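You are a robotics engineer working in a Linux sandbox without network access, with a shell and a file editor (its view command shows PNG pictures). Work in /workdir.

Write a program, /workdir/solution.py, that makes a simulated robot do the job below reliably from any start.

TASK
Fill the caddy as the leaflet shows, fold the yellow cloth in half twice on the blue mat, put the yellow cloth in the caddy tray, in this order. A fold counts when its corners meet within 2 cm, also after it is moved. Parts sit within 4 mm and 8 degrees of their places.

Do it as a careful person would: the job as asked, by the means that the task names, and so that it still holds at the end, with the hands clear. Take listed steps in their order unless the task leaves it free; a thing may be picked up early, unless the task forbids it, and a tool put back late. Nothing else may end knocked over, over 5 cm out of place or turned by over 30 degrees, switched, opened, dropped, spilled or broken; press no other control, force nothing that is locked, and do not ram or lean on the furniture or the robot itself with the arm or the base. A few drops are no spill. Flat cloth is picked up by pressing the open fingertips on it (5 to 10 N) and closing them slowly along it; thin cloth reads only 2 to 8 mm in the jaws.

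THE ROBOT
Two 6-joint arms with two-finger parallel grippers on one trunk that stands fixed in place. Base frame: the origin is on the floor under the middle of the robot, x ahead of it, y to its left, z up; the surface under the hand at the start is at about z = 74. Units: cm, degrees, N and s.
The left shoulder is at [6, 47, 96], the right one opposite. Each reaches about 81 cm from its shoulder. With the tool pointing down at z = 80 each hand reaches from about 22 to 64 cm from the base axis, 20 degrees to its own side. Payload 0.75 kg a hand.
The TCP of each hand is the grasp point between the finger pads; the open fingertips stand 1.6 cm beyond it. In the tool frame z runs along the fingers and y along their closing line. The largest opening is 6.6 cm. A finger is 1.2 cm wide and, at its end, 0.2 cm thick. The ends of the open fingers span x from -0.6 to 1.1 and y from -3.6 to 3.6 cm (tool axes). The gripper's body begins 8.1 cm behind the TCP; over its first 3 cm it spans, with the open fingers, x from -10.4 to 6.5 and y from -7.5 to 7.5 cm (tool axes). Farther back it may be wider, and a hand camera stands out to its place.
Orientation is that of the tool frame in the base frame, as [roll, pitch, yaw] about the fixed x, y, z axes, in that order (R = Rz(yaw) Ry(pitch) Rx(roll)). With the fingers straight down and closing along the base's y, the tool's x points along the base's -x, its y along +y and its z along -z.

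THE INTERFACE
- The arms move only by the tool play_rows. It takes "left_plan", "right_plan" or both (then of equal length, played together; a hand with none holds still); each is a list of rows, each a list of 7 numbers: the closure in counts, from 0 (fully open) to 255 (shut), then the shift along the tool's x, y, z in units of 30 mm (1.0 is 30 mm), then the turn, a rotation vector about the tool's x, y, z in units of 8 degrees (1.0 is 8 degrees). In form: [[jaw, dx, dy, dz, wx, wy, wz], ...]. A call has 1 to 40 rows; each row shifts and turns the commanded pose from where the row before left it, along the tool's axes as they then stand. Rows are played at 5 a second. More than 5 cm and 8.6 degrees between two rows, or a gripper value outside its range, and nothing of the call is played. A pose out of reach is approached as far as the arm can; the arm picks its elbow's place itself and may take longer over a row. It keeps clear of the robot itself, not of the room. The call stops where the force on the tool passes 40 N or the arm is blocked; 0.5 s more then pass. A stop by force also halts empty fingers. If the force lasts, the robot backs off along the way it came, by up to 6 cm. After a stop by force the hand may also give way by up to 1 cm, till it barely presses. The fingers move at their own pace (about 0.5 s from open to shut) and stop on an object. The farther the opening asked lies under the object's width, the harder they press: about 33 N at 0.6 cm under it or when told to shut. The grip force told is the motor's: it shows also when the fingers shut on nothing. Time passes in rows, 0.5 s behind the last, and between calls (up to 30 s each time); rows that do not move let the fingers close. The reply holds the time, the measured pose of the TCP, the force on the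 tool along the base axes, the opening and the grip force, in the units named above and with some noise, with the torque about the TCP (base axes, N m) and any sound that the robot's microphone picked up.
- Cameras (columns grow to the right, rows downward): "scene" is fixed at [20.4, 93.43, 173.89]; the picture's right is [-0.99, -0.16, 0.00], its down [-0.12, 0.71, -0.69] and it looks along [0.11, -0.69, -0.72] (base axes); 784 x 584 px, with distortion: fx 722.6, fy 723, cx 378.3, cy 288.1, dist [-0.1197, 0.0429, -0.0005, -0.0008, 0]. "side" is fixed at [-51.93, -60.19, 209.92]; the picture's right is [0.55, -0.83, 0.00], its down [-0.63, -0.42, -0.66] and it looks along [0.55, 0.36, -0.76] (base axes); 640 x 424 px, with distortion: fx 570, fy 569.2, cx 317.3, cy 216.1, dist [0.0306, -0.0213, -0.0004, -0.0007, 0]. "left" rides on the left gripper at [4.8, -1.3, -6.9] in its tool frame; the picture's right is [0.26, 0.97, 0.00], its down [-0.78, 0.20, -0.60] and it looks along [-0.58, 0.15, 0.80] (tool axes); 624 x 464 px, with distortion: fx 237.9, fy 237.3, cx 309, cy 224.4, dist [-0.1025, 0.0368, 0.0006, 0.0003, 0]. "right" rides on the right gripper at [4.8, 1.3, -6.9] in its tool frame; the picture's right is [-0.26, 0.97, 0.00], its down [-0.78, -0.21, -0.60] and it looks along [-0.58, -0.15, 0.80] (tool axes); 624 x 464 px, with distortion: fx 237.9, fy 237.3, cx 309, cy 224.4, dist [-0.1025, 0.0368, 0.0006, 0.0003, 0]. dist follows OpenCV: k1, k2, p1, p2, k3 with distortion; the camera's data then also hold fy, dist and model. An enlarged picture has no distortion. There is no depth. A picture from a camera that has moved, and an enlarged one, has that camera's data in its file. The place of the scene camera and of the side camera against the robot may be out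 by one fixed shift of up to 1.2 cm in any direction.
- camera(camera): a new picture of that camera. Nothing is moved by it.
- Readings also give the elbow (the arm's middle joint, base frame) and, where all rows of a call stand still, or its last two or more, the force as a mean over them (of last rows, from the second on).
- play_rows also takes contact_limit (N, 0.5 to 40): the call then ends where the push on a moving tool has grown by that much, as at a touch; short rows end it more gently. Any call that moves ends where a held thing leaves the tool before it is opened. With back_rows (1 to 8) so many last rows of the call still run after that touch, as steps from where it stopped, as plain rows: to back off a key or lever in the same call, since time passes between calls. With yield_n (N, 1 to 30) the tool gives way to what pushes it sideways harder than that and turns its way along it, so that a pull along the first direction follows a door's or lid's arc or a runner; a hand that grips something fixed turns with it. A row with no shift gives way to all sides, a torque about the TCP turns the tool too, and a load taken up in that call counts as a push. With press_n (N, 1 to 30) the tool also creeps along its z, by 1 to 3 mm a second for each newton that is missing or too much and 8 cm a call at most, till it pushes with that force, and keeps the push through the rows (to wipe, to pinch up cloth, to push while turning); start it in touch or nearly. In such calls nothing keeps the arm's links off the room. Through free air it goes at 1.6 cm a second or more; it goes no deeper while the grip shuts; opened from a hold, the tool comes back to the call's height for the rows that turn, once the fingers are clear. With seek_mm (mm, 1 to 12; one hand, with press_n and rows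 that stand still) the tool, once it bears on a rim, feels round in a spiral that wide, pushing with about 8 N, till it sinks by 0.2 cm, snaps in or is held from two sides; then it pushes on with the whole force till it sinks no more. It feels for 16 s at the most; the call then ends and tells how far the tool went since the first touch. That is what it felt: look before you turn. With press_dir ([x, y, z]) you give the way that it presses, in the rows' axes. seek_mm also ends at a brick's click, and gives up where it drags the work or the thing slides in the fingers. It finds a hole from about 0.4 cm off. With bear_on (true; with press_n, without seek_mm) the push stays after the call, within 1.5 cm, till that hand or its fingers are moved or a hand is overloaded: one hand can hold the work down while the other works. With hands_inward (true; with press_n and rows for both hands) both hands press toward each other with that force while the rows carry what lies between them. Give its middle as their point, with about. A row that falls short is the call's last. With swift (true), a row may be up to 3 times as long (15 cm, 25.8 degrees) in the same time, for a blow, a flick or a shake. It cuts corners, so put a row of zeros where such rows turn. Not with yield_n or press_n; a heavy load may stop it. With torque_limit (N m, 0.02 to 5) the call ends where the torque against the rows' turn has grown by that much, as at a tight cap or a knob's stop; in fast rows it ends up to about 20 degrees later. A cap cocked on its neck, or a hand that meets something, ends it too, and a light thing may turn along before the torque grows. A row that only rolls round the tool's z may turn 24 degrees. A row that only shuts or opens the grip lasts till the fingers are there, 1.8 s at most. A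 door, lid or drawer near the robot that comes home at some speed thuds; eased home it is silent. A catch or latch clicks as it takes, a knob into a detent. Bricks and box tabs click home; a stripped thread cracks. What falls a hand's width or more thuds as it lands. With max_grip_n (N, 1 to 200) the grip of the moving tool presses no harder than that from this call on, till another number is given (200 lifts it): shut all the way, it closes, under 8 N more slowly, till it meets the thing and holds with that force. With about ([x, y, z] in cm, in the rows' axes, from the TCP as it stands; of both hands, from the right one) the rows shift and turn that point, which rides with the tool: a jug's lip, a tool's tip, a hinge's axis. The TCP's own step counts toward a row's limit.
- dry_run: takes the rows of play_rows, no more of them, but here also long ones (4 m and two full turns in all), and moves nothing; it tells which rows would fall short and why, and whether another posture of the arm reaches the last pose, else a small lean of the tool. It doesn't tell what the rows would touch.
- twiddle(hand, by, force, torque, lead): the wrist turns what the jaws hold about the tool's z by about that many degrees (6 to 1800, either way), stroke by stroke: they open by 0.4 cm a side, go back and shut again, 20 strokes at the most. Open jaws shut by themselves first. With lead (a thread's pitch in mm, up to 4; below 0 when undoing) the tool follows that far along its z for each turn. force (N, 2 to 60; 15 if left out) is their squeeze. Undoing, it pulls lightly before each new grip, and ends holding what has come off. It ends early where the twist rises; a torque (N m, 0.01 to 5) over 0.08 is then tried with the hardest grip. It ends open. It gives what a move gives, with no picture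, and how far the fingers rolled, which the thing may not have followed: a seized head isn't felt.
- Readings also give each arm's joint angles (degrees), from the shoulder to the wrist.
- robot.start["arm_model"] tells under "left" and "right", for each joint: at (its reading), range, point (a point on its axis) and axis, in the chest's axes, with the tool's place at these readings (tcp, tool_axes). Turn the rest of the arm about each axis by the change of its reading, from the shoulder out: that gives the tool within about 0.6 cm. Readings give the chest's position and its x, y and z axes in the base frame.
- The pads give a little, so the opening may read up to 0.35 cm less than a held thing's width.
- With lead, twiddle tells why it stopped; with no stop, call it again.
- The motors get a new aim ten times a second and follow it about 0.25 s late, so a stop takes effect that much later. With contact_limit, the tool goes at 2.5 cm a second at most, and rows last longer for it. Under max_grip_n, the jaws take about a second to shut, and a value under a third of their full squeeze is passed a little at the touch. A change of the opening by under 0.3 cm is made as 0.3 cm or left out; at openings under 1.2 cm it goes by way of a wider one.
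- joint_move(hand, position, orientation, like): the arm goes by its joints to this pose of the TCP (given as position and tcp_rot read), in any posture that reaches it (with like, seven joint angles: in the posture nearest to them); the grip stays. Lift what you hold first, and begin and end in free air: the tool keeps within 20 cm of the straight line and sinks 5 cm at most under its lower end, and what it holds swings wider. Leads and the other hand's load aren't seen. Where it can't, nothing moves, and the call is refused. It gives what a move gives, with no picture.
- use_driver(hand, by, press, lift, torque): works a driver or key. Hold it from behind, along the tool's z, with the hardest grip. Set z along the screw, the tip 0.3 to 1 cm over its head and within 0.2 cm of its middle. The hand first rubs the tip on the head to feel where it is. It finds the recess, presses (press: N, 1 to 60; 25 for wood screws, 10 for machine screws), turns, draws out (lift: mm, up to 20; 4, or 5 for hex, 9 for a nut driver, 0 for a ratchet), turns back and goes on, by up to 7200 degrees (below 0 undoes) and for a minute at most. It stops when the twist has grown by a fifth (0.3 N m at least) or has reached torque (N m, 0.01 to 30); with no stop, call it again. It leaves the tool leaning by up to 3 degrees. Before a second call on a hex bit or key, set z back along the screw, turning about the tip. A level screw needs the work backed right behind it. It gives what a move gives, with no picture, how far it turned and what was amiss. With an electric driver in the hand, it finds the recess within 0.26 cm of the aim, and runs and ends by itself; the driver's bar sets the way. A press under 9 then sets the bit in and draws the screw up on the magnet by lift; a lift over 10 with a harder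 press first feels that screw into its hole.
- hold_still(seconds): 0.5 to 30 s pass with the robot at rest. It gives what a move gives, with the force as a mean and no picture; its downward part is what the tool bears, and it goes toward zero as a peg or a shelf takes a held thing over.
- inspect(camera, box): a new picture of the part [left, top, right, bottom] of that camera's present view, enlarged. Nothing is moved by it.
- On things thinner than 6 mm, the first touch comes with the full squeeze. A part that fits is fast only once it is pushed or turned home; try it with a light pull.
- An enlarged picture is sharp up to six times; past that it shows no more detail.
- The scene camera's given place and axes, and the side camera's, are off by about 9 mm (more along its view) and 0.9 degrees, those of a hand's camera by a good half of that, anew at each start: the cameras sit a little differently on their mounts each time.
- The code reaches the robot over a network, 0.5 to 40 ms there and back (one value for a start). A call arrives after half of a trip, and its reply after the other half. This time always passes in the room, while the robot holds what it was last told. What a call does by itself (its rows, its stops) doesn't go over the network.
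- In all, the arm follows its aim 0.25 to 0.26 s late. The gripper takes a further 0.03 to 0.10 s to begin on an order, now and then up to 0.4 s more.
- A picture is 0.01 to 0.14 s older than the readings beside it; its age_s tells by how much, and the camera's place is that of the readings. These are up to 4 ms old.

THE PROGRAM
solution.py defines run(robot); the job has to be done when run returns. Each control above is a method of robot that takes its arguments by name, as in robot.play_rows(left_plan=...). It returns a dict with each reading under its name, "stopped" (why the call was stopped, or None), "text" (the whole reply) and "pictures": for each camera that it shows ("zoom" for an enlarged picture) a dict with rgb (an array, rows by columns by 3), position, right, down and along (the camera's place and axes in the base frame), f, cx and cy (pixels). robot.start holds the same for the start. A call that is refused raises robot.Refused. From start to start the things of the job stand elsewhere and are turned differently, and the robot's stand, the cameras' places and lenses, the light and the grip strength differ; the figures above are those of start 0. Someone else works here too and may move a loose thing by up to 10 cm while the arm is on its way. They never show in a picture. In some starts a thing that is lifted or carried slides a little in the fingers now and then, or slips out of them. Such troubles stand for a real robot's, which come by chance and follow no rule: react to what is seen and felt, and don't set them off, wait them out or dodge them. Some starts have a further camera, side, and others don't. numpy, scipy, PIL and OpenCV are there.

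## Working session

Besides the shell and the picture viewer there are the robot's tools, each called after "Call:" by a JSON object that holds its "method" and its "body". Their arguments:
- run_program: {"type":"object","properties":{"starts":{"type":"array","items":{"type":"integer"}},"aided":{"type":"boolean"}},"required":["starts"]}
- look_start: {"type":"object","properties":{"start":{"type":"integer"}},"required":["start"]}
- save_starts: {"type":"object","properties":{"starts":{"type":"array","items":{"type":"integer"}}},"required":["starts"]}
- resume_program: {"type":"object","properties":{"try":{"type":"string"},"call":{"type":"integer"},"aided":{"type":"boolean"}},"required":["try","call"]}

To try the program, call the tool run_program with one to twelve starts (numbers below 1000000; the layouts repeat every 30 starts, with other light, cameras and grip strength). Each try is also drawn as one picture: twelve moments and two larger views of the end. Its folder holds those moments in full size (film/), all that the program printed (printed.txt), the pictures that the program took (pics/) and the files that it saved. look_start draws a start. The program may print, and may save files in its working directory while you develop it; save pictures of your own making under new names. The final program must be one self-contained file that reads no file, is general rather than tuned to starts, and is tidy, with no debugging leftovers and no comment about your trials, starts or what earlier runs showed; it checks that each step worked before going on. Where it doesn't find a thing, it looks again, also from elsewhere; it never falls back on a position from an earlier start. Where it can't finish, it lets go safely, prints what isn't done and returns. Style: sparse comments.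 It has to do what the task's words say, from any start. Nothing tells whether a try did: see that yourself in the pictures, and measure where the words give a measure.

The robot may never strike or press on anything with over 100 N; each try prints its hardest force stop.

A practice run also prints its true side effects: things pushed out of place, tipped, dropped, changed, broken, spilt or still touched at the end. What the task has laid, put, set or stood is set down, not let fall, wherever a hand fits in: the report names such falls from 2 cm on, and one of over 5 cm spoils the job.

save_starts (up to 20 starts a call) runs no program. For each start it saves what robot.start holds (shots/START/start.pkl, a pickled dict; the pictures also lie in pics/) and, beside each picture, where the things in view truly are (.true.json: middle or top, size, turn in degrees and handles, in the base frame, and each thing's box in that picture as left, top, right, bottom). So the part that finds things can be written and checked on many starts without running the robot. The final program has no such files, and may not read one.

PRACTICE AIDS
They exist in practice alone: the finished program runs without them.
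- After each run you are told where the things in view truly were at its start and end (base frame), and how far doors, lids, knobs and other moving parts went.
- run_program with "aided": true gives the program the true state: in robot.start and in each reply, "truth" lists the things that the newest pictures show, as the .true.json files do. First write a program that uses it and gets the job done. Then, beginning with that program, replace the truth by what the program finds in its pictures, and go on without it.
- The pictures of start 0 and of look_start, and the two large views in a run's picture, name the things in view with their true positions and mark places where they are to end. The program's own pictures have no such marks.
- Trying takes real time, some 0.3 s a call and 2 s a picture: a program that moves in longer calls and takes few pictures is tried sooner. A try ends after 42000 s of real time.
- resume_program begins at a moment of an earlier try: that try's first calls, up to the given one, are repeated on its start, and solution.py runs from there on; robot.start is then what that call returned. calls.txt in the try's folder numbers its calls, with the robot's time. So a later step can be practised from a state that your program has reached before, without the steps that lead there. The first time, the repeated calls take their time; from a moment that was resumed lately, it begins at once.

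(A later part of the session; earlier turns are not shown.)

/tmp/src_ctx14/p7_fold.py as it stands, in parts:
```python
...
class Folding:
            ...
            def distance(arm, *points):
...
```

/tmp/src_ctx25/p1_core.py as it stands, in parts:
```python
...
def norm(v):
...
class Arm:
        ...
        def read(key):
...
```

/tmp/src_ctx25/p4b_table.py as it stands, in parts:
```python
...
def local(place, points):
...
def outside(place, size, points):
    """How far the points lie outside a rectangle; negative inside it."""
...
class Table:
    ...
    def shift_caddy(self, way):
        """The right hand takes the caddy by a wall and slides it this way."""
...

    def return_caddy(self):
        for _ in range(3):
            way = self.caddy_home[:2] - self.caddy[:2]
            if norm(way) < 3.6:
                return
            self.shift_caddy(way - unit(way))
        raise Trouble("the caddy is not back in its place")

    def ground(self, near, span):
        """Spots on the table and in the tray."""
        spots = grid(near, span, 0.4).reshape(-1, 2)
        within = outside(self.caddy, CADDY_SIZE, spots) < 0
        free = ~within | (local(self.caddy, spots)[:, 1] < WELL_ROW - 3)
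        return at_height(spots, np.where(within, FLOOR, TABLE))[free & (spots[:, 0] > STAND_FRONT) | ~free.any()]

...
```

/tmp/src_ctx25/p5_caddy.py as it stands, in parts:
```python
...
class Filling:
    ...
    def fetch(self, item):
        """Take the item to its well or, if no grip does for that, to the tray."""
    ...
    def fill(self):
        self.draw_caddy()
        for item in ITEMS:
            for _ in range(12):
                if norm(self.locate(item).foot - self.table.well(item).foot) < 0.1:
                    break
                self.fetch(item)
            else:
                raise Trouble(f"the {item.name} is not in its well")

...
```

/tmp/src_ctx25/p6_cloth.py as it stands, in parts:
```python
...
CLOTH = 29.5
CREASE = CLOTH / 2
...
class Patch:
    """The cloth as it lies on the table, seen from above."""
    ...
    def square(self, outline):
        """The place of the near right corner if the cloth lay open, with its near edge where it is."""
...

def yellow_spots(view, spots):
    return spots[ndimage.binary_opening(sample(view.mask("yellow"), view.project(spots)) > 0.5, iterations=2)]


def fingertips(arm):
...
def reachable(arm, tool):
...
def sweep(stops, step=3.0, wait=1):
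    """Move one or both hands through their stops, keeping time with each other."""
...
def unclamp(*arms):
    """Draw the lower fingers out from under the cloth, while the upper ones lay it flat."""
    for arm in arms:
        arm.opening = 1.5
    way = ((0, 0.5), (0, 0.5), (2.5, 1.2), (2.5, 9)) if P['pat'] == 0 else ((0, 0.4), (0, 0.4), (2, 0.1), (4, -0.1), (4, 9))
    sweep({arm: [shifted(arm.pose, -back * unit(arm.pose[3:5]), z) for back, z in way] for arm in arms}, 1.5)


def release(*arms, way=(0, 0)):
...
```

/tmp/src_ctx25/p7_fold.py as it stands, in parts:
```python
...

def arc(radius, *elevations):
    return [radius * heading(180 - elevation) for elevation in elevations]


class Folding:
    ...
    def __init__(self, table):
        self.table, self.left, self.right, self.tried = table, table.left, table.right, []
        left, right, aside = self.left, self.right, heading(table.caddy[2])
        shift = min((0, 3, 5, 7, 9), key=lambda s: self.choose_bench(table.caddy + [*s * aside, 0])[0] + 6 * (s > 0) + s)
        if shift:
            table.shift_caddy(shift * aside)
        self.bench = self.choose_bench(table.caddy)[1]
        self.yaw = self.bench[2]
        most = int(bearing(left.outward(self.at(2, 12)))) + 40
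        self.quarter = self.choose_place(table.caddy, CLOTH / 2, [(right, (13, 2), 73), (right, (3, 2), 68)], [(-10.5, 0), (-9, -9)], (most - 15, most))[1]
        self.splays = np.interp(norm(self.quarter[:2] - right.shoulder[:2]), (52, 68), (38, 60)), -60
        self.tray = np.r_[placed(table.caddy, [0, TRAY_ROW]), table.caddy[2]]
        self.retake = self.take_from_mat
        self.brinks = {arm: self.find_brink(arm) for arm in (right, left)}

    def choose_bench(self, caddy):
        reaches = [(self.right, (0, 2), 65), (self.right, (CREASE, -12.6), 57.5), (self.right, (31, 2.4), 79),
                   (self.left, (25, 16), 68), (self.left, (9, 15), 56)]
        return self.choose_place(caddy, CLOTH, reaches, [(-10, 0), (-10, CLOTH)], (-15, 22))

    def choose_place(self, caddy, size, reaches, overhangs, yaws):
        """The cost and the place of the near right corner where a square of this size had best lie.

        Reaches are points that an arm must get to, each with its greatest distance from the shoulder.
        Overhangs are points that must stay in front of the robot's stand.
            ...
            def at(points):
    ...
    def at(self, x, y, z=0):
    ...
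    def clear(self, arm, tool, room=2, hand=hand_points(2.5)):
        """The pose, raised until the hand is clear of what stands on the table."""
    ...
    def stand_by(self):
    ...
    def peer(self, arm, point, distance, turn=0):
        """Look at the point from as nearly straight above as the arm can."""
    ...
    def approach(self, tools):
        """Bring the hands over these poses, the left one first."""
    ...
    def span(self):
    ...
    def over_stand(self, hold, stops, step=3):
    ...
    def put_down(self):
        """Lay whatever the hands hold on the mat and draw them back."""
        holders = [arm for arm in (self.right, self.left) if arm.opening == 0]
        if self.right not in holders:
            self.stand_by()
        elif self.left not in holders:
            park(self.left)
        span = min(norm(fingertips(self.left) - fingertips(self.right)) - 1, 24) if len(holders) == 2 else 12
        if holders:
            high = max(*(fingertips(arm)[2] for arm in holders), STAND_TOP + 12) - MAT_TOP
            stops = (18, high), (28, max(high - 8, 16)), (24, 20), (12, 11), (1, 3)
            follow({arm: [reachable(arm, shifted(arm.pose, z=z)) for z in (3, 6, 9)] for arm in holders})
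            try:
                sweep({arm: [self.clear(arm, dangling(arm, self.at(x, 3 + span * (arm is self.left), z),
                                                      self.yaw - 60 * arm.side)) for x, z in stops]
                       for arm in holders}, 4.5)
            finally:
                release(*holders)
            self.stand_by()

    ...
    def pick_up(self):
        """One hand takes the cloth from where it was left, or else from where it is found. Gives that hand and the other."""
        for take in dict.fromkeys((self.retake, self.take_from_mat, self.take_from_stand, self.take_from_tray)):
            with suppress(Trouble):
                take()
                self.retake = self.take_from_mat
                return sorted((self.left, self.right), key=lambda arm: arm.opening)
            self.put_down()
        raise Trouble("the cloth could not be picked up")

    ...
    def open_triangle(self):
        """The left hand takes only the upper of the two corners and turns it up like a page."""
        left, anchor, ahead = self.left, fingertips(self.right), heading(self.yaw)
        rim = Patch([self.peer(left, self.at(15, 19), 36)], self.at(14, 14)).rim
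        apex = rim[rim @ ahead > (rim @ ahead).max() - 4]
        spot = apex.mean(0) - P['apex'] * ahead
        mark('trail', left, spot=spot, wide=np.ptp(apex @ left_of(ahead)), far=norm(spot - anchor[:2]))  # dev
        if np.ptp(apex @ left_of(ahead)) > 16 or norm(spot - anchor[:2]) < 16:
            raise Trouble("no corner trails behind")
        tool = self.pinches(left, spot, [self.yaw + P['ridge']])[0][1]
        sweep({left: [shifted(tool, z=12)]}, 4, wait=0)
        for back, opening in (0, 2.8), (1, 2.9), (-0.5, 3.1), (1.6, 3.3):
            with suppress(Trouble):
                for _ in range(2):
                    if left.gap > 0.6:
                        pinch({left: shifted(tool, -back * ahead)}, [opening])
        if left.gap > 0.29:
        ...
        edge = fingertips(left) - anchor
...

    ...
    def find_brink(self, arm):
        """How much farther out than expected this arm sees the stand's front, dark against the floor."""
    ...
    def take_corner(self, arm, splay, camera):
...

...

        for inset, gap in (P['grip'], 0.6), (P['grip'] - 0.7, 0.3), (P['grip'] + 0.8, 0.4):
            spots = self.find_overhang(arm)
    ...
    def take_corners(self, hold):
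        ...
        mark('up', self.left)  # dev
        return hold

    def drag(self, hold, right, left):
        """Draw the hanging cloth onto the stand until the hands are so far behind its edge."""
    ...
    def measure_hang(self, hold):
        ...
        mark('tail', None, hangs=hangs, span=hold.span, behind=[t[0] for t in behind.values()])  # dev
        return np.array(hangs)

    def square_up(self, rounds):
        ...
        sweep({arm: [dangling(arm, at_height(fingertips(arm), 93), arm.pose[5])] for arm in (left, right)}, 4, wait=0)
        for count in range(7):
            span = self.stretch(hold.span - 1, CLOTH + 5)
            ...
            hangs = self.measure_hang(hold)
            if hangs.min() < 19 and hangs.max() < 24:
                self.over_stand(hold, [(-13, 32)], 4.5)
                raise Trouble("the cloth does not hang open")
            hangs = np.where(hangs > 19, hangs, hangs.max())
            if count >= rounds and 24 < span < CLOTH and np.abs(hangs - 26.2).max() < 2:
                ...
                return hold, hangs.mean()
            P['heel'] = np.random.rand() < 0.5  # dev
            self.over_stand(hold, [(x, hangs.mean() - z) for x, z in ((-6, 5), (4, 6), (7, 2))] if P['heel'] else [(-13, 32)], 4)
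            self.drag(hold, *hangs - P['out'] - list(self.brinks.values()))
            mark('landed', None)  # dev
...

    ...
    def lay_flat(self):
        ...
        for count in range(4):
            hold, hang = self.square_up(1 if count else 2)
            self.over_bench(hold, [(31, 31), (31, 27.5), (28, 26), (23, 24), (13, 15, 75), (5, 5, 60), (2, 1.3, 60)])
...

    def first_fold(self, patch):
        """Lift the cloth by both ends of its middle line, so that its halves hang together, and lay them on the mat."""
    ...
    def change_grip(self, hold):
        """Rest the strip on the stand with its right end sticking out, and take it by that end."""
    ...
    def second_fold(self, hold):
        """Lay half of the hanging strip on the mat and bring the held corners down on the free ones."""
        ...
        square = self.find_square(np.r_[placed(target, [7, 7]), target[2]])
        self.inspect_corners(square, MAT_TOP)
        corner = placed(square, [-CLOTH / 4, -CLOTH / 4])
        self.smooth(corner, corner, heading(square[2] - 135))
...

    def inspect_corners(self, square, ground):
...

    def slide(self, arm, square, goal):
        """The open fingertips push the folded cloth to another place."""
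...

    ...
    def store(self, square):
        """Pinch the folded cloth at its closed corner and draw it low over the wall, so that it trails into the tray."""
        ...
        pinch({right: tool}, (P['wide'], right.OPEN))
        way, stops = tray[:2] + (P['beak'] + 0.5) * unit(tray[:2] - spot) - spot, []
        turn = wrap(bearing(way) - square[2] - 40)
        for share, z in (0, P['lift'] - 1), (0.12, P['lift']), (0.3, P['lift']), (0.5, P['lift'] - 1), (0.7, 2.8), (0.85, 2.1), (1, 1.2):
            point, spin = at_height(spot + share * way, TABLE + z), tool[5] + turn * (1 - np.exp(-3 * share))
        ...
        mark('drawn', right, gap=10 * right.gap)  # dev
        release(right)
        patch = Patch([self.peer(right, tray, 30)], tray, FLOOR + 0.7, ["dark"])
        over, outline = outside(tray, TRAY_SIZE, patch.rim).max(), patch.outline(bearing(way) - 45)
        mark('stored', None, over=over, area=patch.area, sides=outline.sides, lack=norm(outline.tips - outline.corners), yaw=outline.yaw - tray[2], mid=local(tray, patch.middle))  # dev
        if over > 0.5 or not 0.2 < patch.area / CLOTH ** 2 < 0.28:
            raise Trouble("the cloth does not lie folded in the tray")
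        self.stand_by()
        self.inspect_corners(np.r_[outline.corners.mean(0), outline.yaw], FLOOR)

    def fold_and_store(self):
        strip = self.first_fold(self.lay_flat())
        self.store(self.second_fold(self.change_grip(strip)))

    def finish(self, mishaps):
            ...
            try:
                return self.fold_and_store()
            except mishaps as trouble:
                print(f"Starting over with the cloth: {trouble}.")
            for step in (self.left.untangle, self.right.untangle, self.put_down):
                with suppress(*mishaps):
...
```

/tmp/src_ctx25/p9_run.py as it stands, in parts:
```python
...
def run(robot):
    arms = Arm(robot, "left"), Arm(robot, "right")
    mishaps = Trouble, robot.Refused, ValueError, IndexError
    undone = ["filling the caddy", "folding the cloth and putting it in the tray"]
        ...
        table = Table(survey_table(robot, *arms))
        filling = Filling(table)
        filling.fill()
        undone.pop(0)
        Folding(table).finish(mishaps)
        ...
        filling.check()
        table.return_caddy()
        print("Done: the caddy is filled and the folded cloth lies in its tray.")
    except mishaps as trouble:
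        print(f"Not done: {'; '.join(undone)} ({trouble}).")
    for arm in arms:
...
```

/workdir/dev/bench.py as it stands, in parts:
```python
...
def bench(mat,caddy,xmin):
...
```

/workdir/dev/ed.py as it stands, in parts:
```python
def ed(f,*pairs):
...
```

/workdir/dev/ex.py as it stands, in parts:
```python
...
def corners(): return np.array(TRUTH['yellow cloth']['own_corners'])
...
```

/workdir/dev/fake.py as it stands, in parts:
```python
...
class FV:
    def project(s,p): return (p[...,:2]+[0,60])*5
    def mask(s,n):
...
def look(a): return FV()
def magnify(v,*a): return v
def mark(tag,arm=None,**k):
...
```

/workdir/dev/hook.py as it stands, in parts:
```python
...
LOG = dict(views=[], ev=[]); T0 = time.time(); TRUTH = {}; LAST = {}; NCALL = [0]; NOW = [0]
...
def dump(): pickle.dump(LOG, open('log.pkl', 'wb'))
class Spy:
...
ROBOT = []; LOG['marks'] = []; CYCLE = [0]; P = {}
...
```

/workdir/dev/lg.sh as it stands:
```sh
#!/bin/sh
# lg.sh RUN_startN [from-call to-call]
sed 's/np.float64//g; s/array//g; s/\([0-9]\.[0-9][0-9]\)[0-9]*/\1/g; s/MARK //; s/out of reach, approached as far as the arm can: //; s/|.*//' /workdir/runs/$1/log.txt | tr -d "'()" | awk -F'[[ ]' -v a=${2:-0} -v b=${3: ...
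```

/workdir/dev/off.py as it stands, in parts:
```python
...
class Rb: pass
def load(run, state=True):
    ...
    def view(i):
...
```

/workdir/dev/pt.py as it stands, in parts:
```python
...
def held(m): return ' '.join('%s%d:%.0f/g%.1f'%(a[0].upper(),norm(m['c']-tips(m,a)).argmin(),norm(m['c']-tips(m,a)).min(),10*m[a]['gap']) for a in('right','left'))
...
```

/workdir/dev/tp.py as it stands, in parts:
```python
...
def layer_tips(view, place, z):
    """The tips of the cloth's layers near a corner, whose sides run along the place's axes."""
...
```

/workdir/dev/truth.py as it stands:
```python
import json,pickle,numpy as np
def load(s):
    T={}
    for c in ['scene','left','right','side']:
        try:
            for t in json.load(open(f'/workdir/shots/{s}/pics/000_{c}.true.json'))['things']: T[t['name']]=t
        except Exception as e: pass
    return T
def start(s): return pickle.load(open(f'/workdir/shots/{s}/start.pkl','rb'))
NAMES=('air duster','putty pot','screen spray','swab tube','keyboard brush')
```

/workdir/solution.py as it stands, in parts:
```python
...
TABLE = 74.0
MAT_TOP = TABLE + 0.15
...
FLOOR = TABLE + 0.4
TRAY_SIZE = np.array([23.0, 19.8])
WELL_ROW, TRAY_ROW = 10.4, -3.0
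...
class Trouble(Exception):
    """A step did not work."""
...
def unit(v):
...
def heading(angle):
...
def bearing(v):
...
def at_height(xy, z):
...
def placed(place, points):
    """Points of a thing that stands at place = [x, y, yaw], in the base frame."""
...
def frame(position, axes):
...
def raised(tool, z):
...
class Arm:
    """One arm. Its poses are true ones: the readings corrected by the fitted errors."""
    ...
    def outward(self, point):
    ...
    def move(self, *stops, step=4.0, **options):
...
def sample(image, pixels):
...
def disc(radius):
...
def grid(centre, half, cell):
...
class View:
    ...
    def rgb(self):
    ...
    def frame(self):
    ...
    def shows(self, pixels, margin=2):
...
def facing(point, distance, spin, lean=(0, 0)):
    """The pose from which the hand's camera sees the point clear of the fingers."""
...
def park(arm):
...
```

View /workdir/view/a.png

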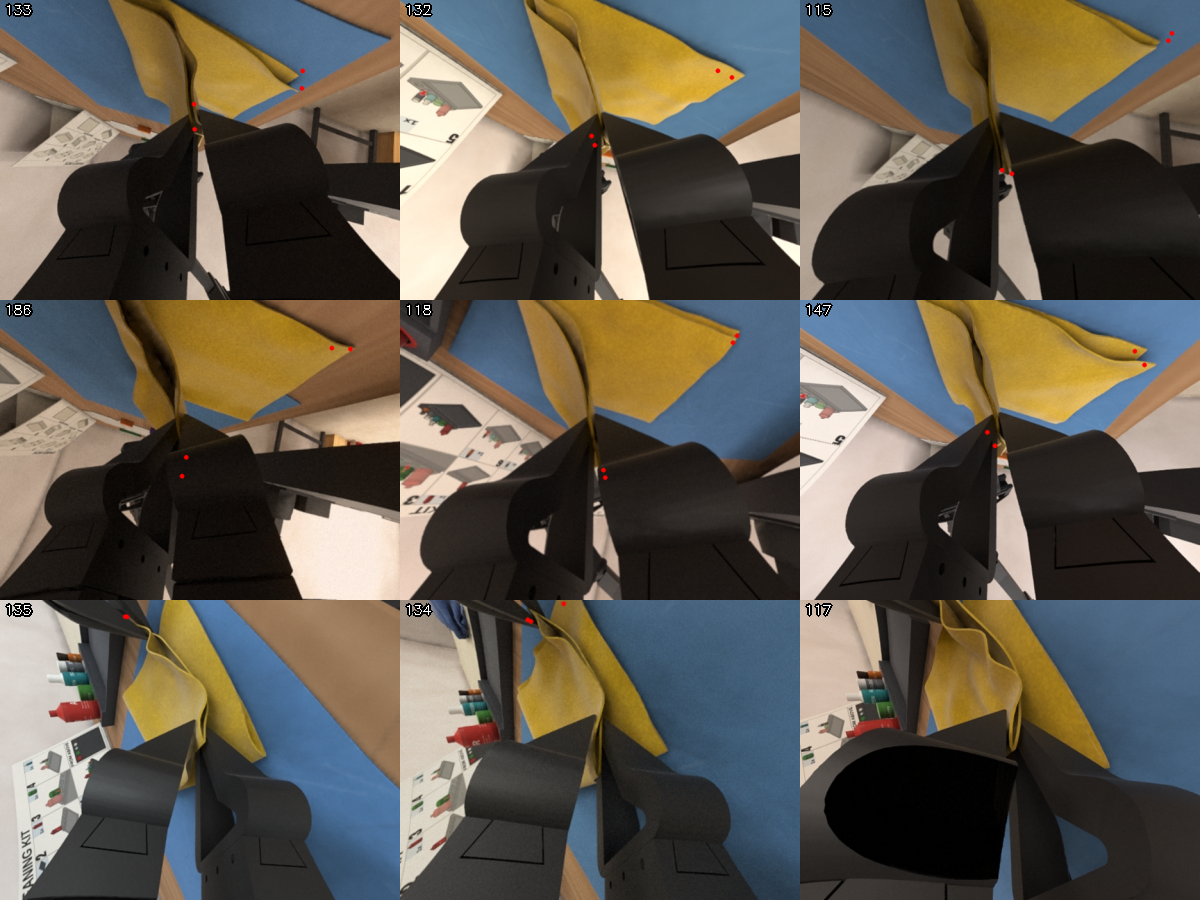

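```bash
cd /workdir && cat > dev/qt4.py <<'E'
exec(open('/workdir/dev/off.py').read())
rows=[]
for r in sys.argv[1:]:
  for run in sorted(glob.glob('/workdir/runs/%s_start*'%r)):
    D=pickle.load(open(run+'/log.pkl','rb')); M=D['marks']
    for i,m in enumerate(M):
        if m['tag']=='laid':
            h=[n for n in M[:i] if n['tag']=='hung2'][-1]; held=np.argsort(-h['c'][:,2])
            nx=[n for n in M[i+1:] if n['cycle']==m['cycle']]; q=[n for n in nx if n['tag']=='square']; d=[n for n in nx if n['tag']=='down']
            if not q: continue
            q,d=q[0],d[0]; c=q['c'][held]; L=lambda v:local(np.r_[0,0,q['yaw']],v)
            tip=lambda n,a:(n[a]['tool']@[0,0,1.6,1])[:3]
            e=[n for n in M[:i] if n['tag']=='end'][-2:]
            off=L(c[:2].mean(0)-c[2:].mean(0))+[3.2-m['P']['short'],1.8-m['P']['aside']]
            print(r,run.split('_start')[-1].rjust(3),m['cycle'],'off',off.round(1),'span %.1f'%norm(tip(h,'left')-tip(h,'right')),'w %.1f'%(e[1]['y']-e[0]['y']),'held-tip',L(d['c'][held[:2]].mean(0)-tip(d,'right')).round(1),'tip-tgt',(L(tip(d,'right')[:2]-m['corner'])-[m['P']['short'],m['P']['aside']]).round(1),'free-tgt',L(m['c'][held[2:],:2].mean(0)-m['corner']).round(1),'rel',L(c[:2].mean(0)-d['c'][held[:2]].mean(0)).round(1),L(c[2:].mean(0)-m['c'][held[2:]].mean(0)).round(1))
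E
python3 dev/qt4.py 135 138
```

```text
135 130 2 off [ 0.6 -0.5] span 9.6 w 14.6 held-tip [-0.4 -1.6] tip-tgt [0.3 0.1] free-tgt [ 0.2 -0.4] rel [-2.3 -1.1] [-0.  0.]
135 131 1 off [0.4 0.8] span 8.4 w 14.1 held-tip [-0.6 -2.3] tip-tgt [ 0.5 -0.4] free-tgt [ 0.3 -2.2] rel [-2.5 -0.7] [-0.1 -0.2]
135 133 3 off [-0.3  0.6] span 9.0 w 13.6 held-tip [-1.  -1.1] tip-tgt [-0.2  0.4] free-tgt [ 1.4 -0.3] rel [-2.  -0.7] [-1.  0.]
135 134 3 off [-1.7 -0.7] span 7.5 w 14.3 held-tip [-1.6 -0.9] tip-tgt [ 0.3 -0.4] free-tgt [ 0.7 -0.5] rel [-3.1 -1.9] [-0.2 -0.2]
135 147 3 off [0.2 0.4] span 8.5 w 13.6 held-tip [-0.8 -1. ] tip-tgt [-0.1  0.3] free-tgt [ 0.4 -0.2] rel [-1.9 -0.9] [-0.1 -0.1]
138 131 1 off [ 1.1 -1. ] span 9.3 w 14.7 held-tip [ 0.7 -2.9] tip-tgt [0.2 0. ] free-tgt [ 0.5 -0.1] rel [-2.5 -0.2] [ 0.1 -0.1]
138 132 1 off [ 0.6 -0.5] span 9.5 w 14.4 held-tip [-1.7 -0.6] tip-tgt [0.3 0.1] free-tgt [-0.6  0.2] rel [-1.9 -1.5] [-0.1  0. ]
138 135 1 off [0.6 0.6] span 9.5 w 13.8 held-tip [ 0.2 -0.1] tip-tgt [0.2 0.1] free-tgt [1.3 0.8] rel [-1.7 -0.7] [-0.  -0.3]
138 139 1 off [ 1.1 -0.4] span 10.1 w 14.7 held-tip [ 0.1 -0.6] tip-tgt [0.2 0.1] free-tgt [0.9 0.6] rel [-1.5 -0.9] [-0.   0.1]
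138 141 1 off [2.  0.1] span 8.6 w 13.9 held-tip [-0.1 -1.1] tip-tgt [0.2 0. ] free-tgt [ 0.4 -0.1] rel [-0.9 -0.8] [-0.  -0.1]
138 149 1 off [-0.9 -0.3] span 9.8 w 14.8 held-tip [-0.2 -0.4] tip-tgt [0.2 0.1] free-tgt [3.  1.1] rel [-1.3 -0.7] [-0.1 -0. ]
138 150 1 off [ 0.3 -1.6] span 8.9 w 14.6 held-tip [-1.  -2.2] tip-tgt [ 0.3 -0.1] free-tgt [-0.1 -0.2] rel [-2.3 -1.3] [-0.1  0. ]
138 150 2 off [ 0.4 -0.2] span 9.0 w 14.8 held-tip [-1.3 -1.5] tip-tgt [ 0.3 -0.3] free-tgt [ 0.8 -1.3] rel [-1.7 -1.5] [-0.7 -0. ]
138 158 1 off [0.5 0.4] span 8.2 w 13.3 held-tip [-0.7 -1.3] tip-tgt [-0.1  0.6] free-tgt [0.1 0.5] rel [-2.5 -0.3] [-0.7  0. ]
138 173 1 off [0.1 0.1] span 9.3 w 14.6 held-tip [-1.4 -0.5] tip-tgt [ 0.2 -0. ] free-tgt [ 0.1 -0. ] rel [-3.2 -4.1] [-1.4 -2.9]
```

```bash
cd /workdir && cat dev/ed.py && cat src/p3_survey.py | sed -n '/^def within_reach/,$p' | head -120; cat dev/y2.py; grep -n "P\[" src/*.py | wc -l; cat dev/lint.py | head -30
```

```text
def ed(f,*pairs):
    f='/workdir/'+f; s=open(f).read()
    for a,b in zip(pairs[::2],pairs[1::2]):
        if isinstance(a,tuple):
            i=s.index(a[0]); j=s.index(a[1],i) if a[1] else len(s); s=s[:i]+b+s[j:]
        else:
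            assert s.count(a)==1,(s.count(a),a); s=s.replace(a,b)
    open(f,'w').write(s)
def within_reach(arm, tool):
    """The pose, drawn toward the shoulder or pushed from it as far as the arm needs."""
    options = (shifted(tool, way * size * arm.outward(tool)) for size in range(60) for way in (-1, 1))
    return next((option for option in options if arm.reaches(option, 57)), tool)


def travel(arm, tool):
    """Go there over the top of everything on the table."""
    arm.untangle()
    if arm.move(raised(arm.pose, CLEAR), raised(tool, CLEAR), tool, wait=1):
        raise Trouble(f"the {arm.name} arm was stopped on its way")


def park(arm):
    rest = pose((30, 48 * arm.side), 106, 0)
    if norm(arm.pose[:3] - rest[:3]) > 4:
        travel(arm, rest)


def survey_table(robot, left, right):
    survey = Survey((left, right))
    views = [View(arm, robot.start["pictures"][arm.name]) for arm in (left, right)]
    park(right)
    for y in (22, 42, 2):
        left.move(pose((36, y), 112, 0), wait=1)
        views.append(look(left))
        balance_colours(views[2:])
        survey.mat = find_rectangle(views, "blue", MAT_SIZE, range(-180, 0, 3))
        if survey.mat is not None:
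            break
    else:
        raise Trouble("the blue mat was not found")
    survey.add(views[-1])

    def near_mat(*spots):
        return list(placed(np.r_[survey.mat[:2], wrap(survey.mat[2], 90)], spots))

    def wells():
        return [] if survey.caddy is None else [placed(survey.caddy, [0, WELL_ROW])]

    survey.tour(left, lambda: near_mat((0, -12), (-12, 12), (-12, -14), (10, -18), (10, 12)))
    park(left)
    survey.tour(right, lambda: near_mat((0, -26), (-14, -24)) + wells())
    survey.refine()
    if survey.refine() > 1 or survey.caddy is None:
        raise Trouble("the mat and the caddy could not be measured")
    return survey

import traceback
def run(robot):
    robot = Spy(robot); L, R = Arm(robot, 'left'), Arm(robot, 'right'); ROBOT[:] = robot, L, R
    try:
        s = survey_table(robot, L, R); table = Table(s)
        LOG['state'] = dict(L=L.error, R=R.error, mat=s.mat, caddy=s.caddy, bal=(L.balance, R.balance))
        F = Folding(table); F.unfold()
    except Exception: print(traceback.format_exc()[-600:])
    finally: dump(); print('t', NOW[0], round(time.time() - T0))
24
import ast,sys,builtins
# undefined global names and unused top-level definitions
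src=open('/workdir/solution.py').read(); t=ast.parse(src); defined=set(dir(builtins)); used=[]
for n in ast.walk(t):
    if isinstance(n,(ast.FunctionDef,ast.ClassDef)): defined.add(n.name)
    elif isinstance(n,ast.Name): (used.append(n.id) if isinstance(n.ctx,ast.Load) else defined.add(n.id))
    elif isinstance(n,ast.arg): defined.add(n.arg)
    elif isinstance(n,ast.alias): defined.add(n.asname or n.name)
    elif isinstance(n,ast.ExceptHandler): defined.add(n.name)
    elif isinstance(n,ast.Attribute): used.append('.'+n.attr)
print('undefined',{u for u in used if u[0]!='.'}-defined)
print('unused',[n.name for n in ast.walk(t) if isinstance(n,(ast.FunctionDef,ast.ClassDef)) and n.name not in used and '.'+n.name not in used and n.name[:2]!='__'])
```

```bash
cd /workdir && for s in runs/135_* runs/138_*; do W=260 dev/lg.sh $(basename $s) | grep stored | sed "s/.*{/$(basename $s) /"; done; python3 - <<'E'
import pickle
D=pickle.load(open('/workdir/runs/138_start150/log.pkl','rb'))
m=[m for m in D['marks'] if m['tag']=='stored']; print([x['view'] for x in m])
for t in D['views'][m[-1]['view']]['reply']['truth']:
    if t['name'] in('yellow cloth',) or 'caddy' in t['name']: print(t)
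for s in (131,132,135,139,158,173):
    D=pickle.load(open('/workdir/runs/138_start%d/log.pkl'%s,'rb')); print(s,[x['view'] for x in D['marks'] if x['tag']=='stored'])
E
```

```text
135_start130 over: -0.39, area: 202.38, sides: [14.87, 13.08, 13.56, 15.03], lack: [0.89, 0.22, 0.06, 0.54], yaw: -21.12, mid: [0.25, 0.33]}
135_start131 over: 0.22, area: 205.01, sides: [15.  , 14.21, 11.98, 16.05], lack: [0.84, 0.42, 0.58, 0.82], yaw: -40.11, mid: [-0.51,  0.31]}
135_start133 over: -1.16, area: 208.19, sides: [16.08, 12.8 , 13.54, 15.22], lack: [0.56, 1.25, 0.8 , 0.84], yaw: -12.44, mid: [0.61, 0.06]}
135_start134 over: -0.31, area: 200.7, sides: [17.23, 12.65, 11.74, 15.24], lack: [1.08, 0.99, 0.68, 0.44], yaw: -21.27, mid: [0.48, 0.52]}
135_start147 over: -0.35, area: 205.42, sides: [15.86, 12.52, 13.11, 15.38], lack: [0.92, 0.8 , 0.48, 0.45], yaw: -17.96, mid: [0.63, 0.31]}
138_start131 over: 0.33, area: 204.25, sides: [15.43, 12.56, 12.89, 16.39], lack: [1.66, 0.33, 0.05, 1.05], yaw: -18.59, mid: [0.71, 1.19]}
138_start132 over: -0.17, area: 211.99, sides: [15.03, 14.17, 14.04, 14.61], lack: [0.76, 0.43, 0.06, 0.34], yaw: -20.39, mid: [1.54, 0.8 ]}
138_start135 over: -0.37, area: 195.75, sides: [16.32, 12.25, 11.75, 15.78], lack: [1.4 , 0.68, 1.06, 0.86], yaw: -27.28, mid: [-0.24,  0.58]}
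138_start139 over: -0.39, area: 212.71, sides: [14.98, 14.27, 14.67, 14.38], lack: [0.64, 0.31, 1.19, 0.34], yaw: -24.23, mid: [1.38, 0.59]}
138_start141 over: -0.40, area: 211.29, sides: [16.1 , 13.41, 13.46, 15.17], lack: [1.35, 0.31, 0.35, 0.41], yaw: -21.73, mid: [0.12, 0.19]}
138_start149 over: -0.28, area: 216.40, sides: [16.93, 12.94, 13.24, 15.7 ], lack: [0.91, 0.24, 0.99, 0.67], yaw: -25.28, mid: [ 0.12, -0.25]}
138_start150 over: 0.55, area: 213.70, sides: [15.4 , 13.32, 13.22, 16.56], lack: [1.29, 0.18, 0.46, 0.7 ], yaw: -25.38, mid: [0.23, 0.76]}
138_start150 over: -0.75, area: 206.16, sides: [15.11, 13.48, 13.63, 14.72], lack: [0.83, 0.41, 0.2 , 0.28], yaw: -18.30, mid: [0.12, 0.08]}
138_start158 over: -0.68, area: 206.1, sides: [15.57, 14.09, 12.97, 14.42], lack: [0.73, 0.86, 0.42, 0.21], yaw: -17.21, mid: [ 1.17, -0.65]}
138_start173 over: 0.06, area: 195.72, sides: [15.71, 12.75, 12.25, 14.9 ], lack: [0.89, 0.63, 0.11, 0.54], yaw: -23.00, mid: [-0.33,  0.82]}
[134, 211]
{'name': 'yellow cloth', 'centre': [45.5, -19.2, 74.9], 'corners': [[55.6, -17.4, 74.5], [43.6, -9.2, 75.0], [36.4, -22.8, 74.6], [48.4, -29.2, 76.2]], 'top_z': 77.1, 'own_corners': [[43.6, -9.2, 75.0], [43.0, -9.8, 75.1], [42.7, -10.0, 75.1], [42.9, -9.5, 74.5]], 'lies_open': 0.25}
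{'name': 'caddy tray', 'top': [45.6, -19.0, 74.4], 'size': [23.0, 19.8], 'yaw': -101.0}
{'name': 'caddy', 'centre': [48.5, -19.6, 75.5], 'size': [24.0, 26.8, 3.0], 'yaw': -101.0, 'tilt': 0, 'foot_top_z': [74.0, 77.0]}
131 [152]
132 [155]
135 [151]
139 [166]
158 [205]
173 [137]
```

```bash
cd /workdir && python3 dev/mv.py 138 3 131:152 132:155 135:151 150:134 173:137 158:205
```

```text
(no output)
```

View /workdir/view/a.png

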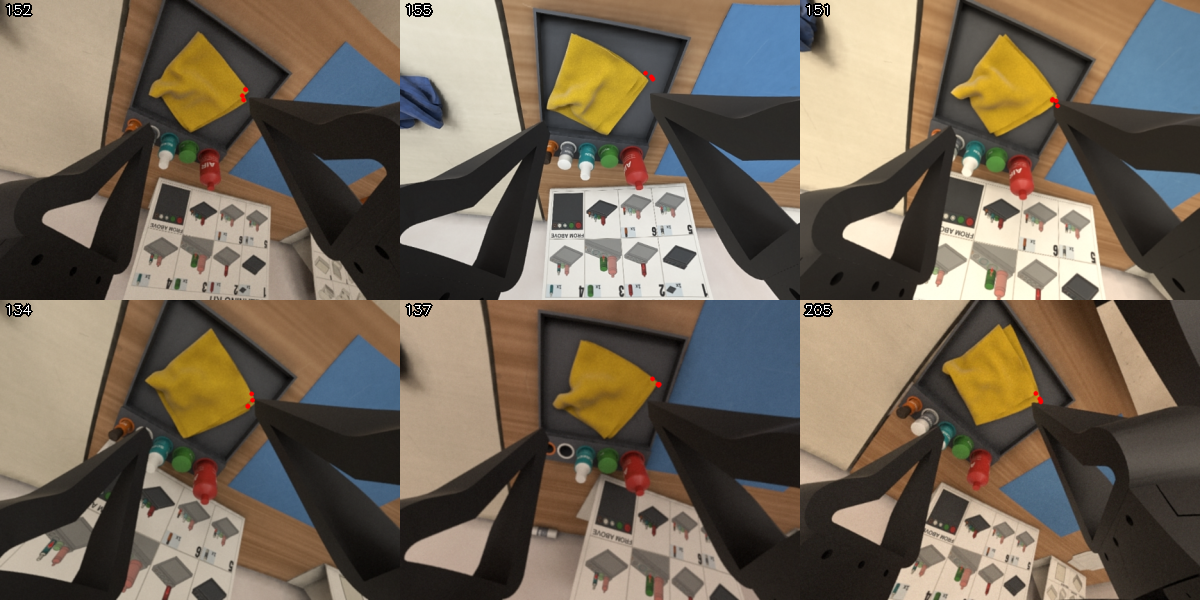

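```bash
cd /workdir && cat > /tmp/e1.py <<'E'
import sys,re; sys.path.insert(0,'/workdir/dev')
from ed import ed
ed('src/p6_cloth.py',
'def yellow_spots(view, spots):','''def layer_tips(view, spots):
    """The spots where two edges of cloth start, about along the rows and the columns of the grid."""
    pixels = view.project(spots)
    light = np.log(sample(view.rgb[..., :2].mean(-1), pixels) + 8)
    slopes = np.stack([ndimage.gaussian_filter(light, 1.2, order) for order in ((0, 1), (1, 0))], -1)
    cloth = cv2.dilate(np.uint8(sample(view.mask("yellow"), pixels) > 0.5), disc(2)) * view.shows(pixels, 8)

    def starts(way, inward):
        step = np.float32(slopes @ heading(inward))
        shading = cv2.resize(cv2.medianBlur(step[::3, ::3], 5), step.shape, interpolation=cv2.INTER_NEAREST)
        edge = step - np.maximum(shading, 0) - 1.5 * np.abs(slopes @ heading(way))
        edge = cv2.dilate(np.clip(edge / 0.02, 0, 1) * cloth, disc(1))
        along = [ndimage.shift(edge, -cells * heading(way)[::-1], order=0) for cells in range(4, 28, 2)]
        return np.reshape(along, (3, 4, *edge.shape)).mean(1).min(0)

    rows, columns = ([starts(way + turn, 90 - way + turn) for turn in range(-36, 37, 4)] for way in (0, 90))
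    score = np.minimum(rows, ndimage.maximum_filter1d(columns, 13, 0)).max(0)
    labels, count = ndimage.label(score > 0.35)
    return spots[tuple(np.int32(ndimage.center_of_mass(score, labels, range(1, count + 1))).reshape(-1, 2).T)]


def corner_spread(view, corner, yaw):
    """How far apart the layers' tips are at this corner, given that the upper ones lie higher."""
    tips = layer_tips(view, placed(np.r_[corner[:2], yaw], at_height(grid((0.8, 0.8), 3.9, 0.03), corner[2])))
    ray = corner - view.frame[:3, 3]
    return np.min([norm(tips[:, None] - tips + z * ray / ray[2]) for z in (-0.5, 0.5)], 0).max(initial=0)


def yellow_spots(view, spots):''',
"""    way = ((0, 0.5), (0, 0.5), (2.5, 1.2), (2.5, 9)) if P['pat'] == 0 else ((0, 0.4), (0, 0.4), (2, 0.1), (4, -0.1), (4, 9))
""","""    way = (0, 0.5), (0, 0.5), (2.5, 1.2), (2.5, 9)
""",
"Draw the lower fingers out from under the cloth, while the upper ones lay it flat.","Draw the lower fingers out from under the cloth.")
ed('src/p7_fold.py',
('        self.table, self.left, self.right, self.tried','    def choose_bench'),'''        self.table, self.left, self.right, self.tried = table, table.left, table.right, []
        self.retake = self.take_from_mat
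        self.brinks = {arm: self.find_brink(arm) for arm in (self.right, self.left)}
        self.bench = self.yaw = self.quarter = self.splays = None

    @property
    def tray(self):
        return np.r_[placed(self.table.caddy, [0, TRAY_ROW]), self.table.caddy[2]]

    def arrange(self):
        """Choose the places for both folds, and slide the caddy aside if it is in their way."""
        table, left, right, aside = self.table, self.left, self.right, heading(self.table.caddy[2])
        shift = min((0, 3, 5, 7, 9), key=lambda s: self.choose_bench(table.caddy + [*s * aside, 0])[0] + 6 * (s > 0) + s)
        if shift:
            table.shift_caddy(shift * aside)
        self.bench = self.choose_bench(table.caddy)[1]
        self.yaw = self.bench[2]
        most = int(bearing(left.outward(self.at(2, 12)))) + 40
        self.quarter = self.choose_place(table.caddy, CLOTH / 2, [(right, (13, 2), 73), (right, (3, 2), 68)],
                                         [(-10.5, 0), (-9, -9)], (most - 15, most))[1]
        self.splays = np.interp(norm(self.quarter[:2] - right.shoulder[:2]), (52, 68), (38, 60)), -60

''',
'''        holders = [arm for arm in (self.right, self.left) if arm.opening == 0]
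''','''        if self.left.opening == self.right.opening == 0 and self.span() < 14 and self.right.gap > 0.1:
            release(self.left, way=(0, 6))
        holders = [arm for arm in (self.right, self.left) if arm.opening == 0]
''',
"min(norm(fingertips(self.left) - fingertips(self.right)) - 1, 24)","min(self.span() - 1, 24)",
"for count in range(7):","for count in range(6):",
("            P['heel']","            self.drag(hold, *hangs"),"",
'''            if hangs.min() < 19 and hangs.max() < 24:
                self.over_stand(hold, [(-13, 32)], 4.5)
''','''            if hangs.min() < 19 and hangs.max() < 24:
''','''                self.over_stand(hold, [(-13, 32)], 4.5)
                return hold, hangs.mean()
''','''                return hold
''',"hold, hang = self.square_up","hold = self.square_up",
'''        return np.array(hangs)
''','''        self.over_stand(hold, [(-13, 32)], 4.5)
        return np.array(hangs)
''',
('        self.inspect_corners(square, MAT_TOP)\n        corner','    def slide'),'''        self.check_corners(square, MAT_TOP)
        return square

    def check_corners(self, square, ground):
        """Look closely, from three sides, whether the cloth's four corners meet."""
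        corner, spreads = placed(square, [-CLOTH / 4, -CLOTH / 4, ground + 0.5]), []
        stances = [facing(corner, 14, way, 36 * heading(way)) for way in square[2] + np.array([10, 45, 80])]
        arm = max(self.right, self.left, key=lambda arm: sum(map(arm.reaches, stances)))
        arm.opening = arm.OPEN
        stances = [self.clear(arm, reachable(arm, stance)) for stance in stances]
        self.approach({arm: stances[0]})
        for stance in stances:
            sweep({arm: [stance]}, wait=2)
            spreads.append(corner_spread(magnify(look(arm), corner, 5), corner, square[2]))
            mark('close', None, hand=arm.name, corner=corner, yaw=square[2], spread=spreads[-1])  # dev
        arm.move(raised(arm.pose, TABLE + 15))
        if max(spreads) > MEET or np.count_nonzero(spreads) < 2:
            raise Trouble("its corners do not meet")

    def find_square(self, near):
        self.stand_by()
        outline = Patch([self.peer(self.left, near, 26)], near, MAT_TOP + 0.5).outline(near[2])
        mark('square', None, sides=outline.sides, lack=norm(outline.tips - outline.corners), yaw=outline.yaw)  # dev
        if not CREASE - 2 < outline.sides.min() <= outline.sides.max() < CREASE + 1.2:
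            raise Trouble("the second fold is not even")
        return np.r_[outline.corners.mean(0), outline.yaw]

''',
"""way, stops = tray[:2] + (P['beak'] + 0.5) * unit(tray[:2] - spot) - spot, []""","""way, stops = placed(tray, [0, -0.5]) + (BEAK + 0.6) * unit(tray[:2] - spot) - spot, []""",
"""        release(right)
        patch = Patch([self.peer(right, tray, 30)], tray, FLOOR + 0.7, ["dark"])
        over, outline = outside(tray, TRAY_SIZE, patch.rim).max(), patch.outline(bearing(way) - 45)
""","""        release(right)
        return bearing(way) - 45

    def check_tray(self, yaw):
        tray = self.tray
        patch = Patch([self.peer(self.right, tray, 30)], tray, FLOOR + 0.7, ["dark"])
        over, outline = outside(tray, TRAY_SIZE, patch.rim).max(), patch.outline(yaw)
""","if over > 0.5 or","if over > 0.7 or","self.inspect_corners(np.r_","self.check_corners(np.r_",
"""        strip = self.first_fold(self.lay_flat())
        self.store(self.second_fold(self.change_grip(strip)))
""","""        self.arrange()
        strip = self.first_fold(self.lay_flat())
        yaw = self.store(self.second_fold(self.change_grip(strip)))
        self.check_tray(yaw)
        if self.table.return_caddy():
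            self.check_tray(yaw)
""",
"""            try:
                return self.fold_and_store()
            except mishaps as trouble:
""","""            begin(self)  # dev
            try:
                return self.fold_and_store()
            except mishaps as trouble:
                failed(trouble)  # dev
""",
"(0, P['lift'] - 1), (0.12, P['lift']), (0.3, P['lift']), (0.5, P['lift'] - 1)","(0, 5), (0.12, 6), (0.3, 6), (0.5, 5)",
"(P['grip'], 0.6), (P['grip'] - 0.7, 0.3), (P['grip'] + 0.8, 0.4)","(2.4, 0.6), (1.7, 0.3), (3.2, 0.4)",
"self.yaw + P['ridge']","self.yaw - 135",
"\n\ndef arc(","""# The folded cloth is pinched this far from its middle, and its corners must be seen to meet within this distance.
BEAK, MEET = 7.3, 1.9


def arc(""")
ed('src/p4b_table.py',('    def return_caddy','    def ground'),'''    def caddy_is_home(self):
        return norm(self.caddy_home[:2] - self.caddy[:2]) < 3.6

    def return_caddy(self):
        """Slide the caddy back to where it stood. Gives whether it had to be moved."""
        moves = 0
        while moves < 4 and not self.caddy_is_home():
            way, moves = self.caddy_home[:2] - self.caddy[:2], moves + 1
            self.shift_caddy(way - 1.5 * unit(way))
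        return moves > 0

''')
ed('src/p9_run.py','''        table.return_caddy()
''','''        if not table.caddy_is_home():
            raise Trouble("the caddy does not slide back")
''','''        filling = Filling(table)
''','''        filling = Filling(table)
        surveyed(table)  # dev
''','''    arms = Arm(robot, "left"), Arm(robot, "right")
''','''    robot = Spy(robot)  # dev
    arms = Arm(robot, "left"), Arm(robot, "right")
    ROBOT[:] = robot, *arms  # dev
''','''        print(f"Not done''','''        failed(trouble)  # dev
        print(f"Not done''','''            park(arm)
''','''            park(arm)
    ended()  # dev
''')
ed('src/p5_caddy.py','''                self.fetch(item)
            else:''','''                with suppress(Trouble):
                    self.fetch(item)
            else:''')
C=dict(apex=2,out=3.2,lack=.9,flat=1.3,blunt=5.5,crease=14.6,over=2.5,edge=.5,dive=40,rear=28,short=2.45,wide=6,beak='BEAK',iron=7.4,aside=2.1,taut=.6,low=1.6)
for f in ('p6_cloth','p7_fold'):
    f='/workdir/src/%s.py'%f; s=open(f).read(); s=re.sub(r"P\['(\w+)'\]",lambda m:str(C[m[1]]),s); open(f,'w').write(s)
ed('src/p7_fold.py',"2.5 - 2.7 + self.brinks[self.right]","self.brinks[self.right] - 0.2")
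E
python3 /tmp/e1.py && cat > dev/full.py <<'E'
import traceback
SHOTS = {'hung1', 'hung2', 'fail', 'short', 'lay1', 'landed', 'strip', 'tail', 'closed', 'ended'}
LIMIT = 3600
class Enough(BaseException): pass
def surveyed(table):
    ROBOT.append(table); L, R = table.left, table.right; del ROBOT[3]; LOG['table'] = None; TABLE_[:] = [table]
    LOG['state'] = dict(L=L.error, R=R.error, mat=table.mat, caddy=table.caddy, bal=(L.balance, R.balance))
TABLE_ = []
def begin(F):
    LOG['state']['caddy_end'] = F.table.caddy; LOG['state']['bench'] = F.bench; dump()
    if time.time() - T0 > LIMIT: raise Trouble('time')
    CYCLE[0] += 1
def failed(e):
    mark('fail', None, why=str(e) if isinstance(e, Trouble) else traceback.format_exc()[-500:])
def ended():
    mark('ended', None); dump(); print('t', NOW[0], round(time.time() - T0))
E
cat > dev/mf.sh <<'E'
#!/bin/sh
# mf.sh [extra dev files]: whole program with the hook; mf.sh final: the finished program
cd /workdir
if [ "$1" = final ]; then cat src/p*.py | grep -v '# dev$' > solution.py; else cat src/p*.py dev/hook.py dev/full.py "$@" > solution.py; fi
python3 -m py_compile solution.py; python3 dev/lint.py; wc -l solution.py
E
chmod +x dev/mf.sh; dev/mf.sh final; grep -n -E "mark\(|trace|P\[" solution.py; cat dev/fake.py | head -60; cat dev/cc.py
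```

```text
undefined set()
unused ['run']
2165 solution.py
592:    return caddy if np.median(np.abs(misfit(caddy))) < 1 and np.trace(covariance) < 0.1 else None
# kinematic dry run of the folding on all layouts
exec(open('/workdir/dev/rc.py').read().split("if __name__")[0])
TRUTH={}
V=len(sys.argv)==2
S=dict(poly=None,tag='',log={},F=None,place=[])
def put(a,t): a.joints=a.joints_for(t); a.reading=a.chain(a.joints)
def worst(k,v):
    d=S['log'].setdefault(S['tag'],{}); d[k]=min(d.get(k,99),v)
def follow(paths,wait=0,**o):
    F=S['F']; ends=[norm(np.subtract(*[backed(paths[a][-1] if k and a in paths else a.pose,-TIP)[:3] for a in (F.left,F.right)])) for k in (0,1)]
    for i in range(len(next(iter(paths.values())))):
        for a,p in paths.items():
            t=p[i]; j=a.joints_for(t); n=a.name[0].upper()
            worst(n+'far',60.7-a.stretch(t)); worst(n+'near',a.stretch(t)-20); worst(n+'lim',min(173-abs(j[3]),173-abs(j[5]),124-j[4])); worst(n+'up',69-j[1]); V and j[1]>70 and print(S['tag'],n,t.round(),j[1].round()); worst(n+'jump',60-np.abs(j-a.joints).max())
            worst(n+'room',F.table.room(a,t,hand_points(a.opening))+1.05); put(a,t)
        if F.left.opening==0==F.right.opening: worst('span',max(ends)+.5-norm(fingertips(F.left)-fingertips(F.right)))
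        if norm(F.left.pose[:3]-F.right.pose[:3])<35 and (i%2==0): worst('hands',KDTree(hand_cloud(F.left,F.left.pose)).query(hand_cloud(F.right,F.right.pose)[120:])[0].min()-1)
def play(a,rows,**o): a.gap=.25 if a.opening==0 else a.opening; return {'stopped':None}
Arm.play=play
def press(plans,force):
    for a in plans: play(a,[])
class FV:
    def project(s,p): return (p[...,:2]+[0,60])*5
    def mask(s,n):
        m=cv2.fillPoly(np.zeros((700,500),np.uint8),[np.int32(s.project(S['poly']))],1)>0
        return m if n=='yellow' else ~m
def look(a): return FV()
def magnify(v,*a): return v
def mark(tag,arm=None,**k):
    if tag not in('pressed','pinched'): S['tag']=tag
    if tag=='hung2': rect(S['F'].quarter,14.75,14.75)
    if tag=='drawn': rect(np.r_[placed(S['F'].tray,[-7.3,-7.3]),S['F'].tray[2]],14.6,14.6)
    if tag=='lay1': S['ys']=-6,8.7
def rect(p,x,y): S['poly']=placed(p,[(0,0),(x,0),(x,y),(0,y)])
rb=reachable
def reachable(a,t):
    u=rb(a,t); worst(a.name[0].upper()+'dev',62-norm(u[3:5]-t[3:5])); worst(a.name[0].upper()+'short',.5-norm(backed(u,-TIP)[:2]-backed(t,-TIP)[:2])); return u
cl=Folding.clear
def clear(s,a,t,*k):
    u=cl(s,a,t,*k); worst(a.name[0].upper()+'high',2.1-u[2]+t[2]); return u
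Folding.clear=clear
sl=Folding.slide
def slide(s,a,q,g):
    S['tag']='slide'; sl(s,a,q,g); rect(np.r_[placed(g,[-7.37,-7.37]),g[2]],14.75,14.75); S['place'].append('>%d,%d,%d(%d,%d)'%(*g,*local(s.table.caddy,g)))
Folding.slide=slide
def shift_caddy(s,w): s.move_caddy(s.caddy+[*w,0]); S['place'].append('shift%.1f'%norm(w))
Table.shift_caddy=shift_caddy
def desc(F,p,s): return '%d,%d,%d/%.0f'%(*p,outside(F.table.mat,MAT_SIZE,placed(p,CORNERS*s/CLOTH)).max())
def yellow_spots(v,s): return at_height(np.array([(19.5,y) for y in np.linspace(*S['ys'],99)]),81)
def stretch(s,span,most): s.over_stand(Hold(span),[(9,31)]); return 26.7 if most<36 else 38
Folding.stretch=stretch
Folding.find_brink=lambda s,a:0
mh=Folding.measure_hang; Folding.measure_hang=lambda s,h: 0*mh(s,h)+26
exec([l for l in open('/workdir/dev/cy.py') if l.startswith('CHOICES')][0]); P.update({k:v[0] for k,v in CHOICES.items()}); import os; exec('P.update(%s)'%os.environ.get('PV','')); P.update(even=9,blunt=99,square=99)
if __name__=='__main__':
  for n in map(int,sys.argv[1:]) if len(sys.argv)>1 else range(30):
    S.update(log={},place=[],tag='flip',err=np.zeros(3)); F,L,R=layout(n); S['F']=F; why=''
    try:
        rect(F.bench,CLOTH,CLOTH); S['place']+=[desc(F,F.bench,CLOTH),desc(F,F.quarter,CREASE)]; S['ys']=-12.7,16.7
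        p=F.find_cloth(F.at(11,14)[:2]); S['log']={}; F.take_hem(p.outline(F.yaw)); F.unfold=lambda *a:()
import sys
exec(open('/workdir/dev/ms.py').read().split("if __name__")[0])
def pairs(c):
    return min(([norm(c[a]-c[b]),norm(c[d]-c[e])] if (c[a,0]+c[b,0]-c[a,1]-c[b,1]>c[d,0]+c[e,0]-c[d,1]-c[e,1]) else [norm(c[d]-c[e]),norm(c[a]-c[b])] for a,b,d,e in ((0,1,2,3),(0,3,1,2))),key=max)
def spread(c): return norm(c[:,None]-c).max()
def runs(g):
    for run in sorted(sum((glob.glob('/workdir/runs/'+x+('' if '_' in x else '*')) for x in g.split(',')),[])):
        yield run.split('start')[-1],pickle.load(open(run+'/log.pkl','rb'))['marks']
if __name__=='__main__':
  for n,ms in runs(sys.argv[1]):
    for cy in sorted({m['cycle'] for m in ms}):
        s=''
        for m in ms:
            if m['cycle']!=cy: continue
            t=m['tag']
            if t=='caught': s+='c'
            if t=='paged': s+='p'
            if t=='closed': s+='x'
            if t=='landed': s+='r'
            if t=='smoothed': s+=' %d/%.1f'%(m['area'],m['near'])
            if t in('lay1','strip'): s+=' %s(%.1f %.1f)'%(t[0].upper(),*pairs(m['c']))
            if t in('square','stored'): s+=' %s%.1f'%('Q' if t=='square' else 'T',spread(m['c']))
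            if t=='fail': s+=' !'+m['why'].replace('the ','')[-34:].replace('\n',' ')
        if s: print('%s.%d'%(n,cy),s)
```

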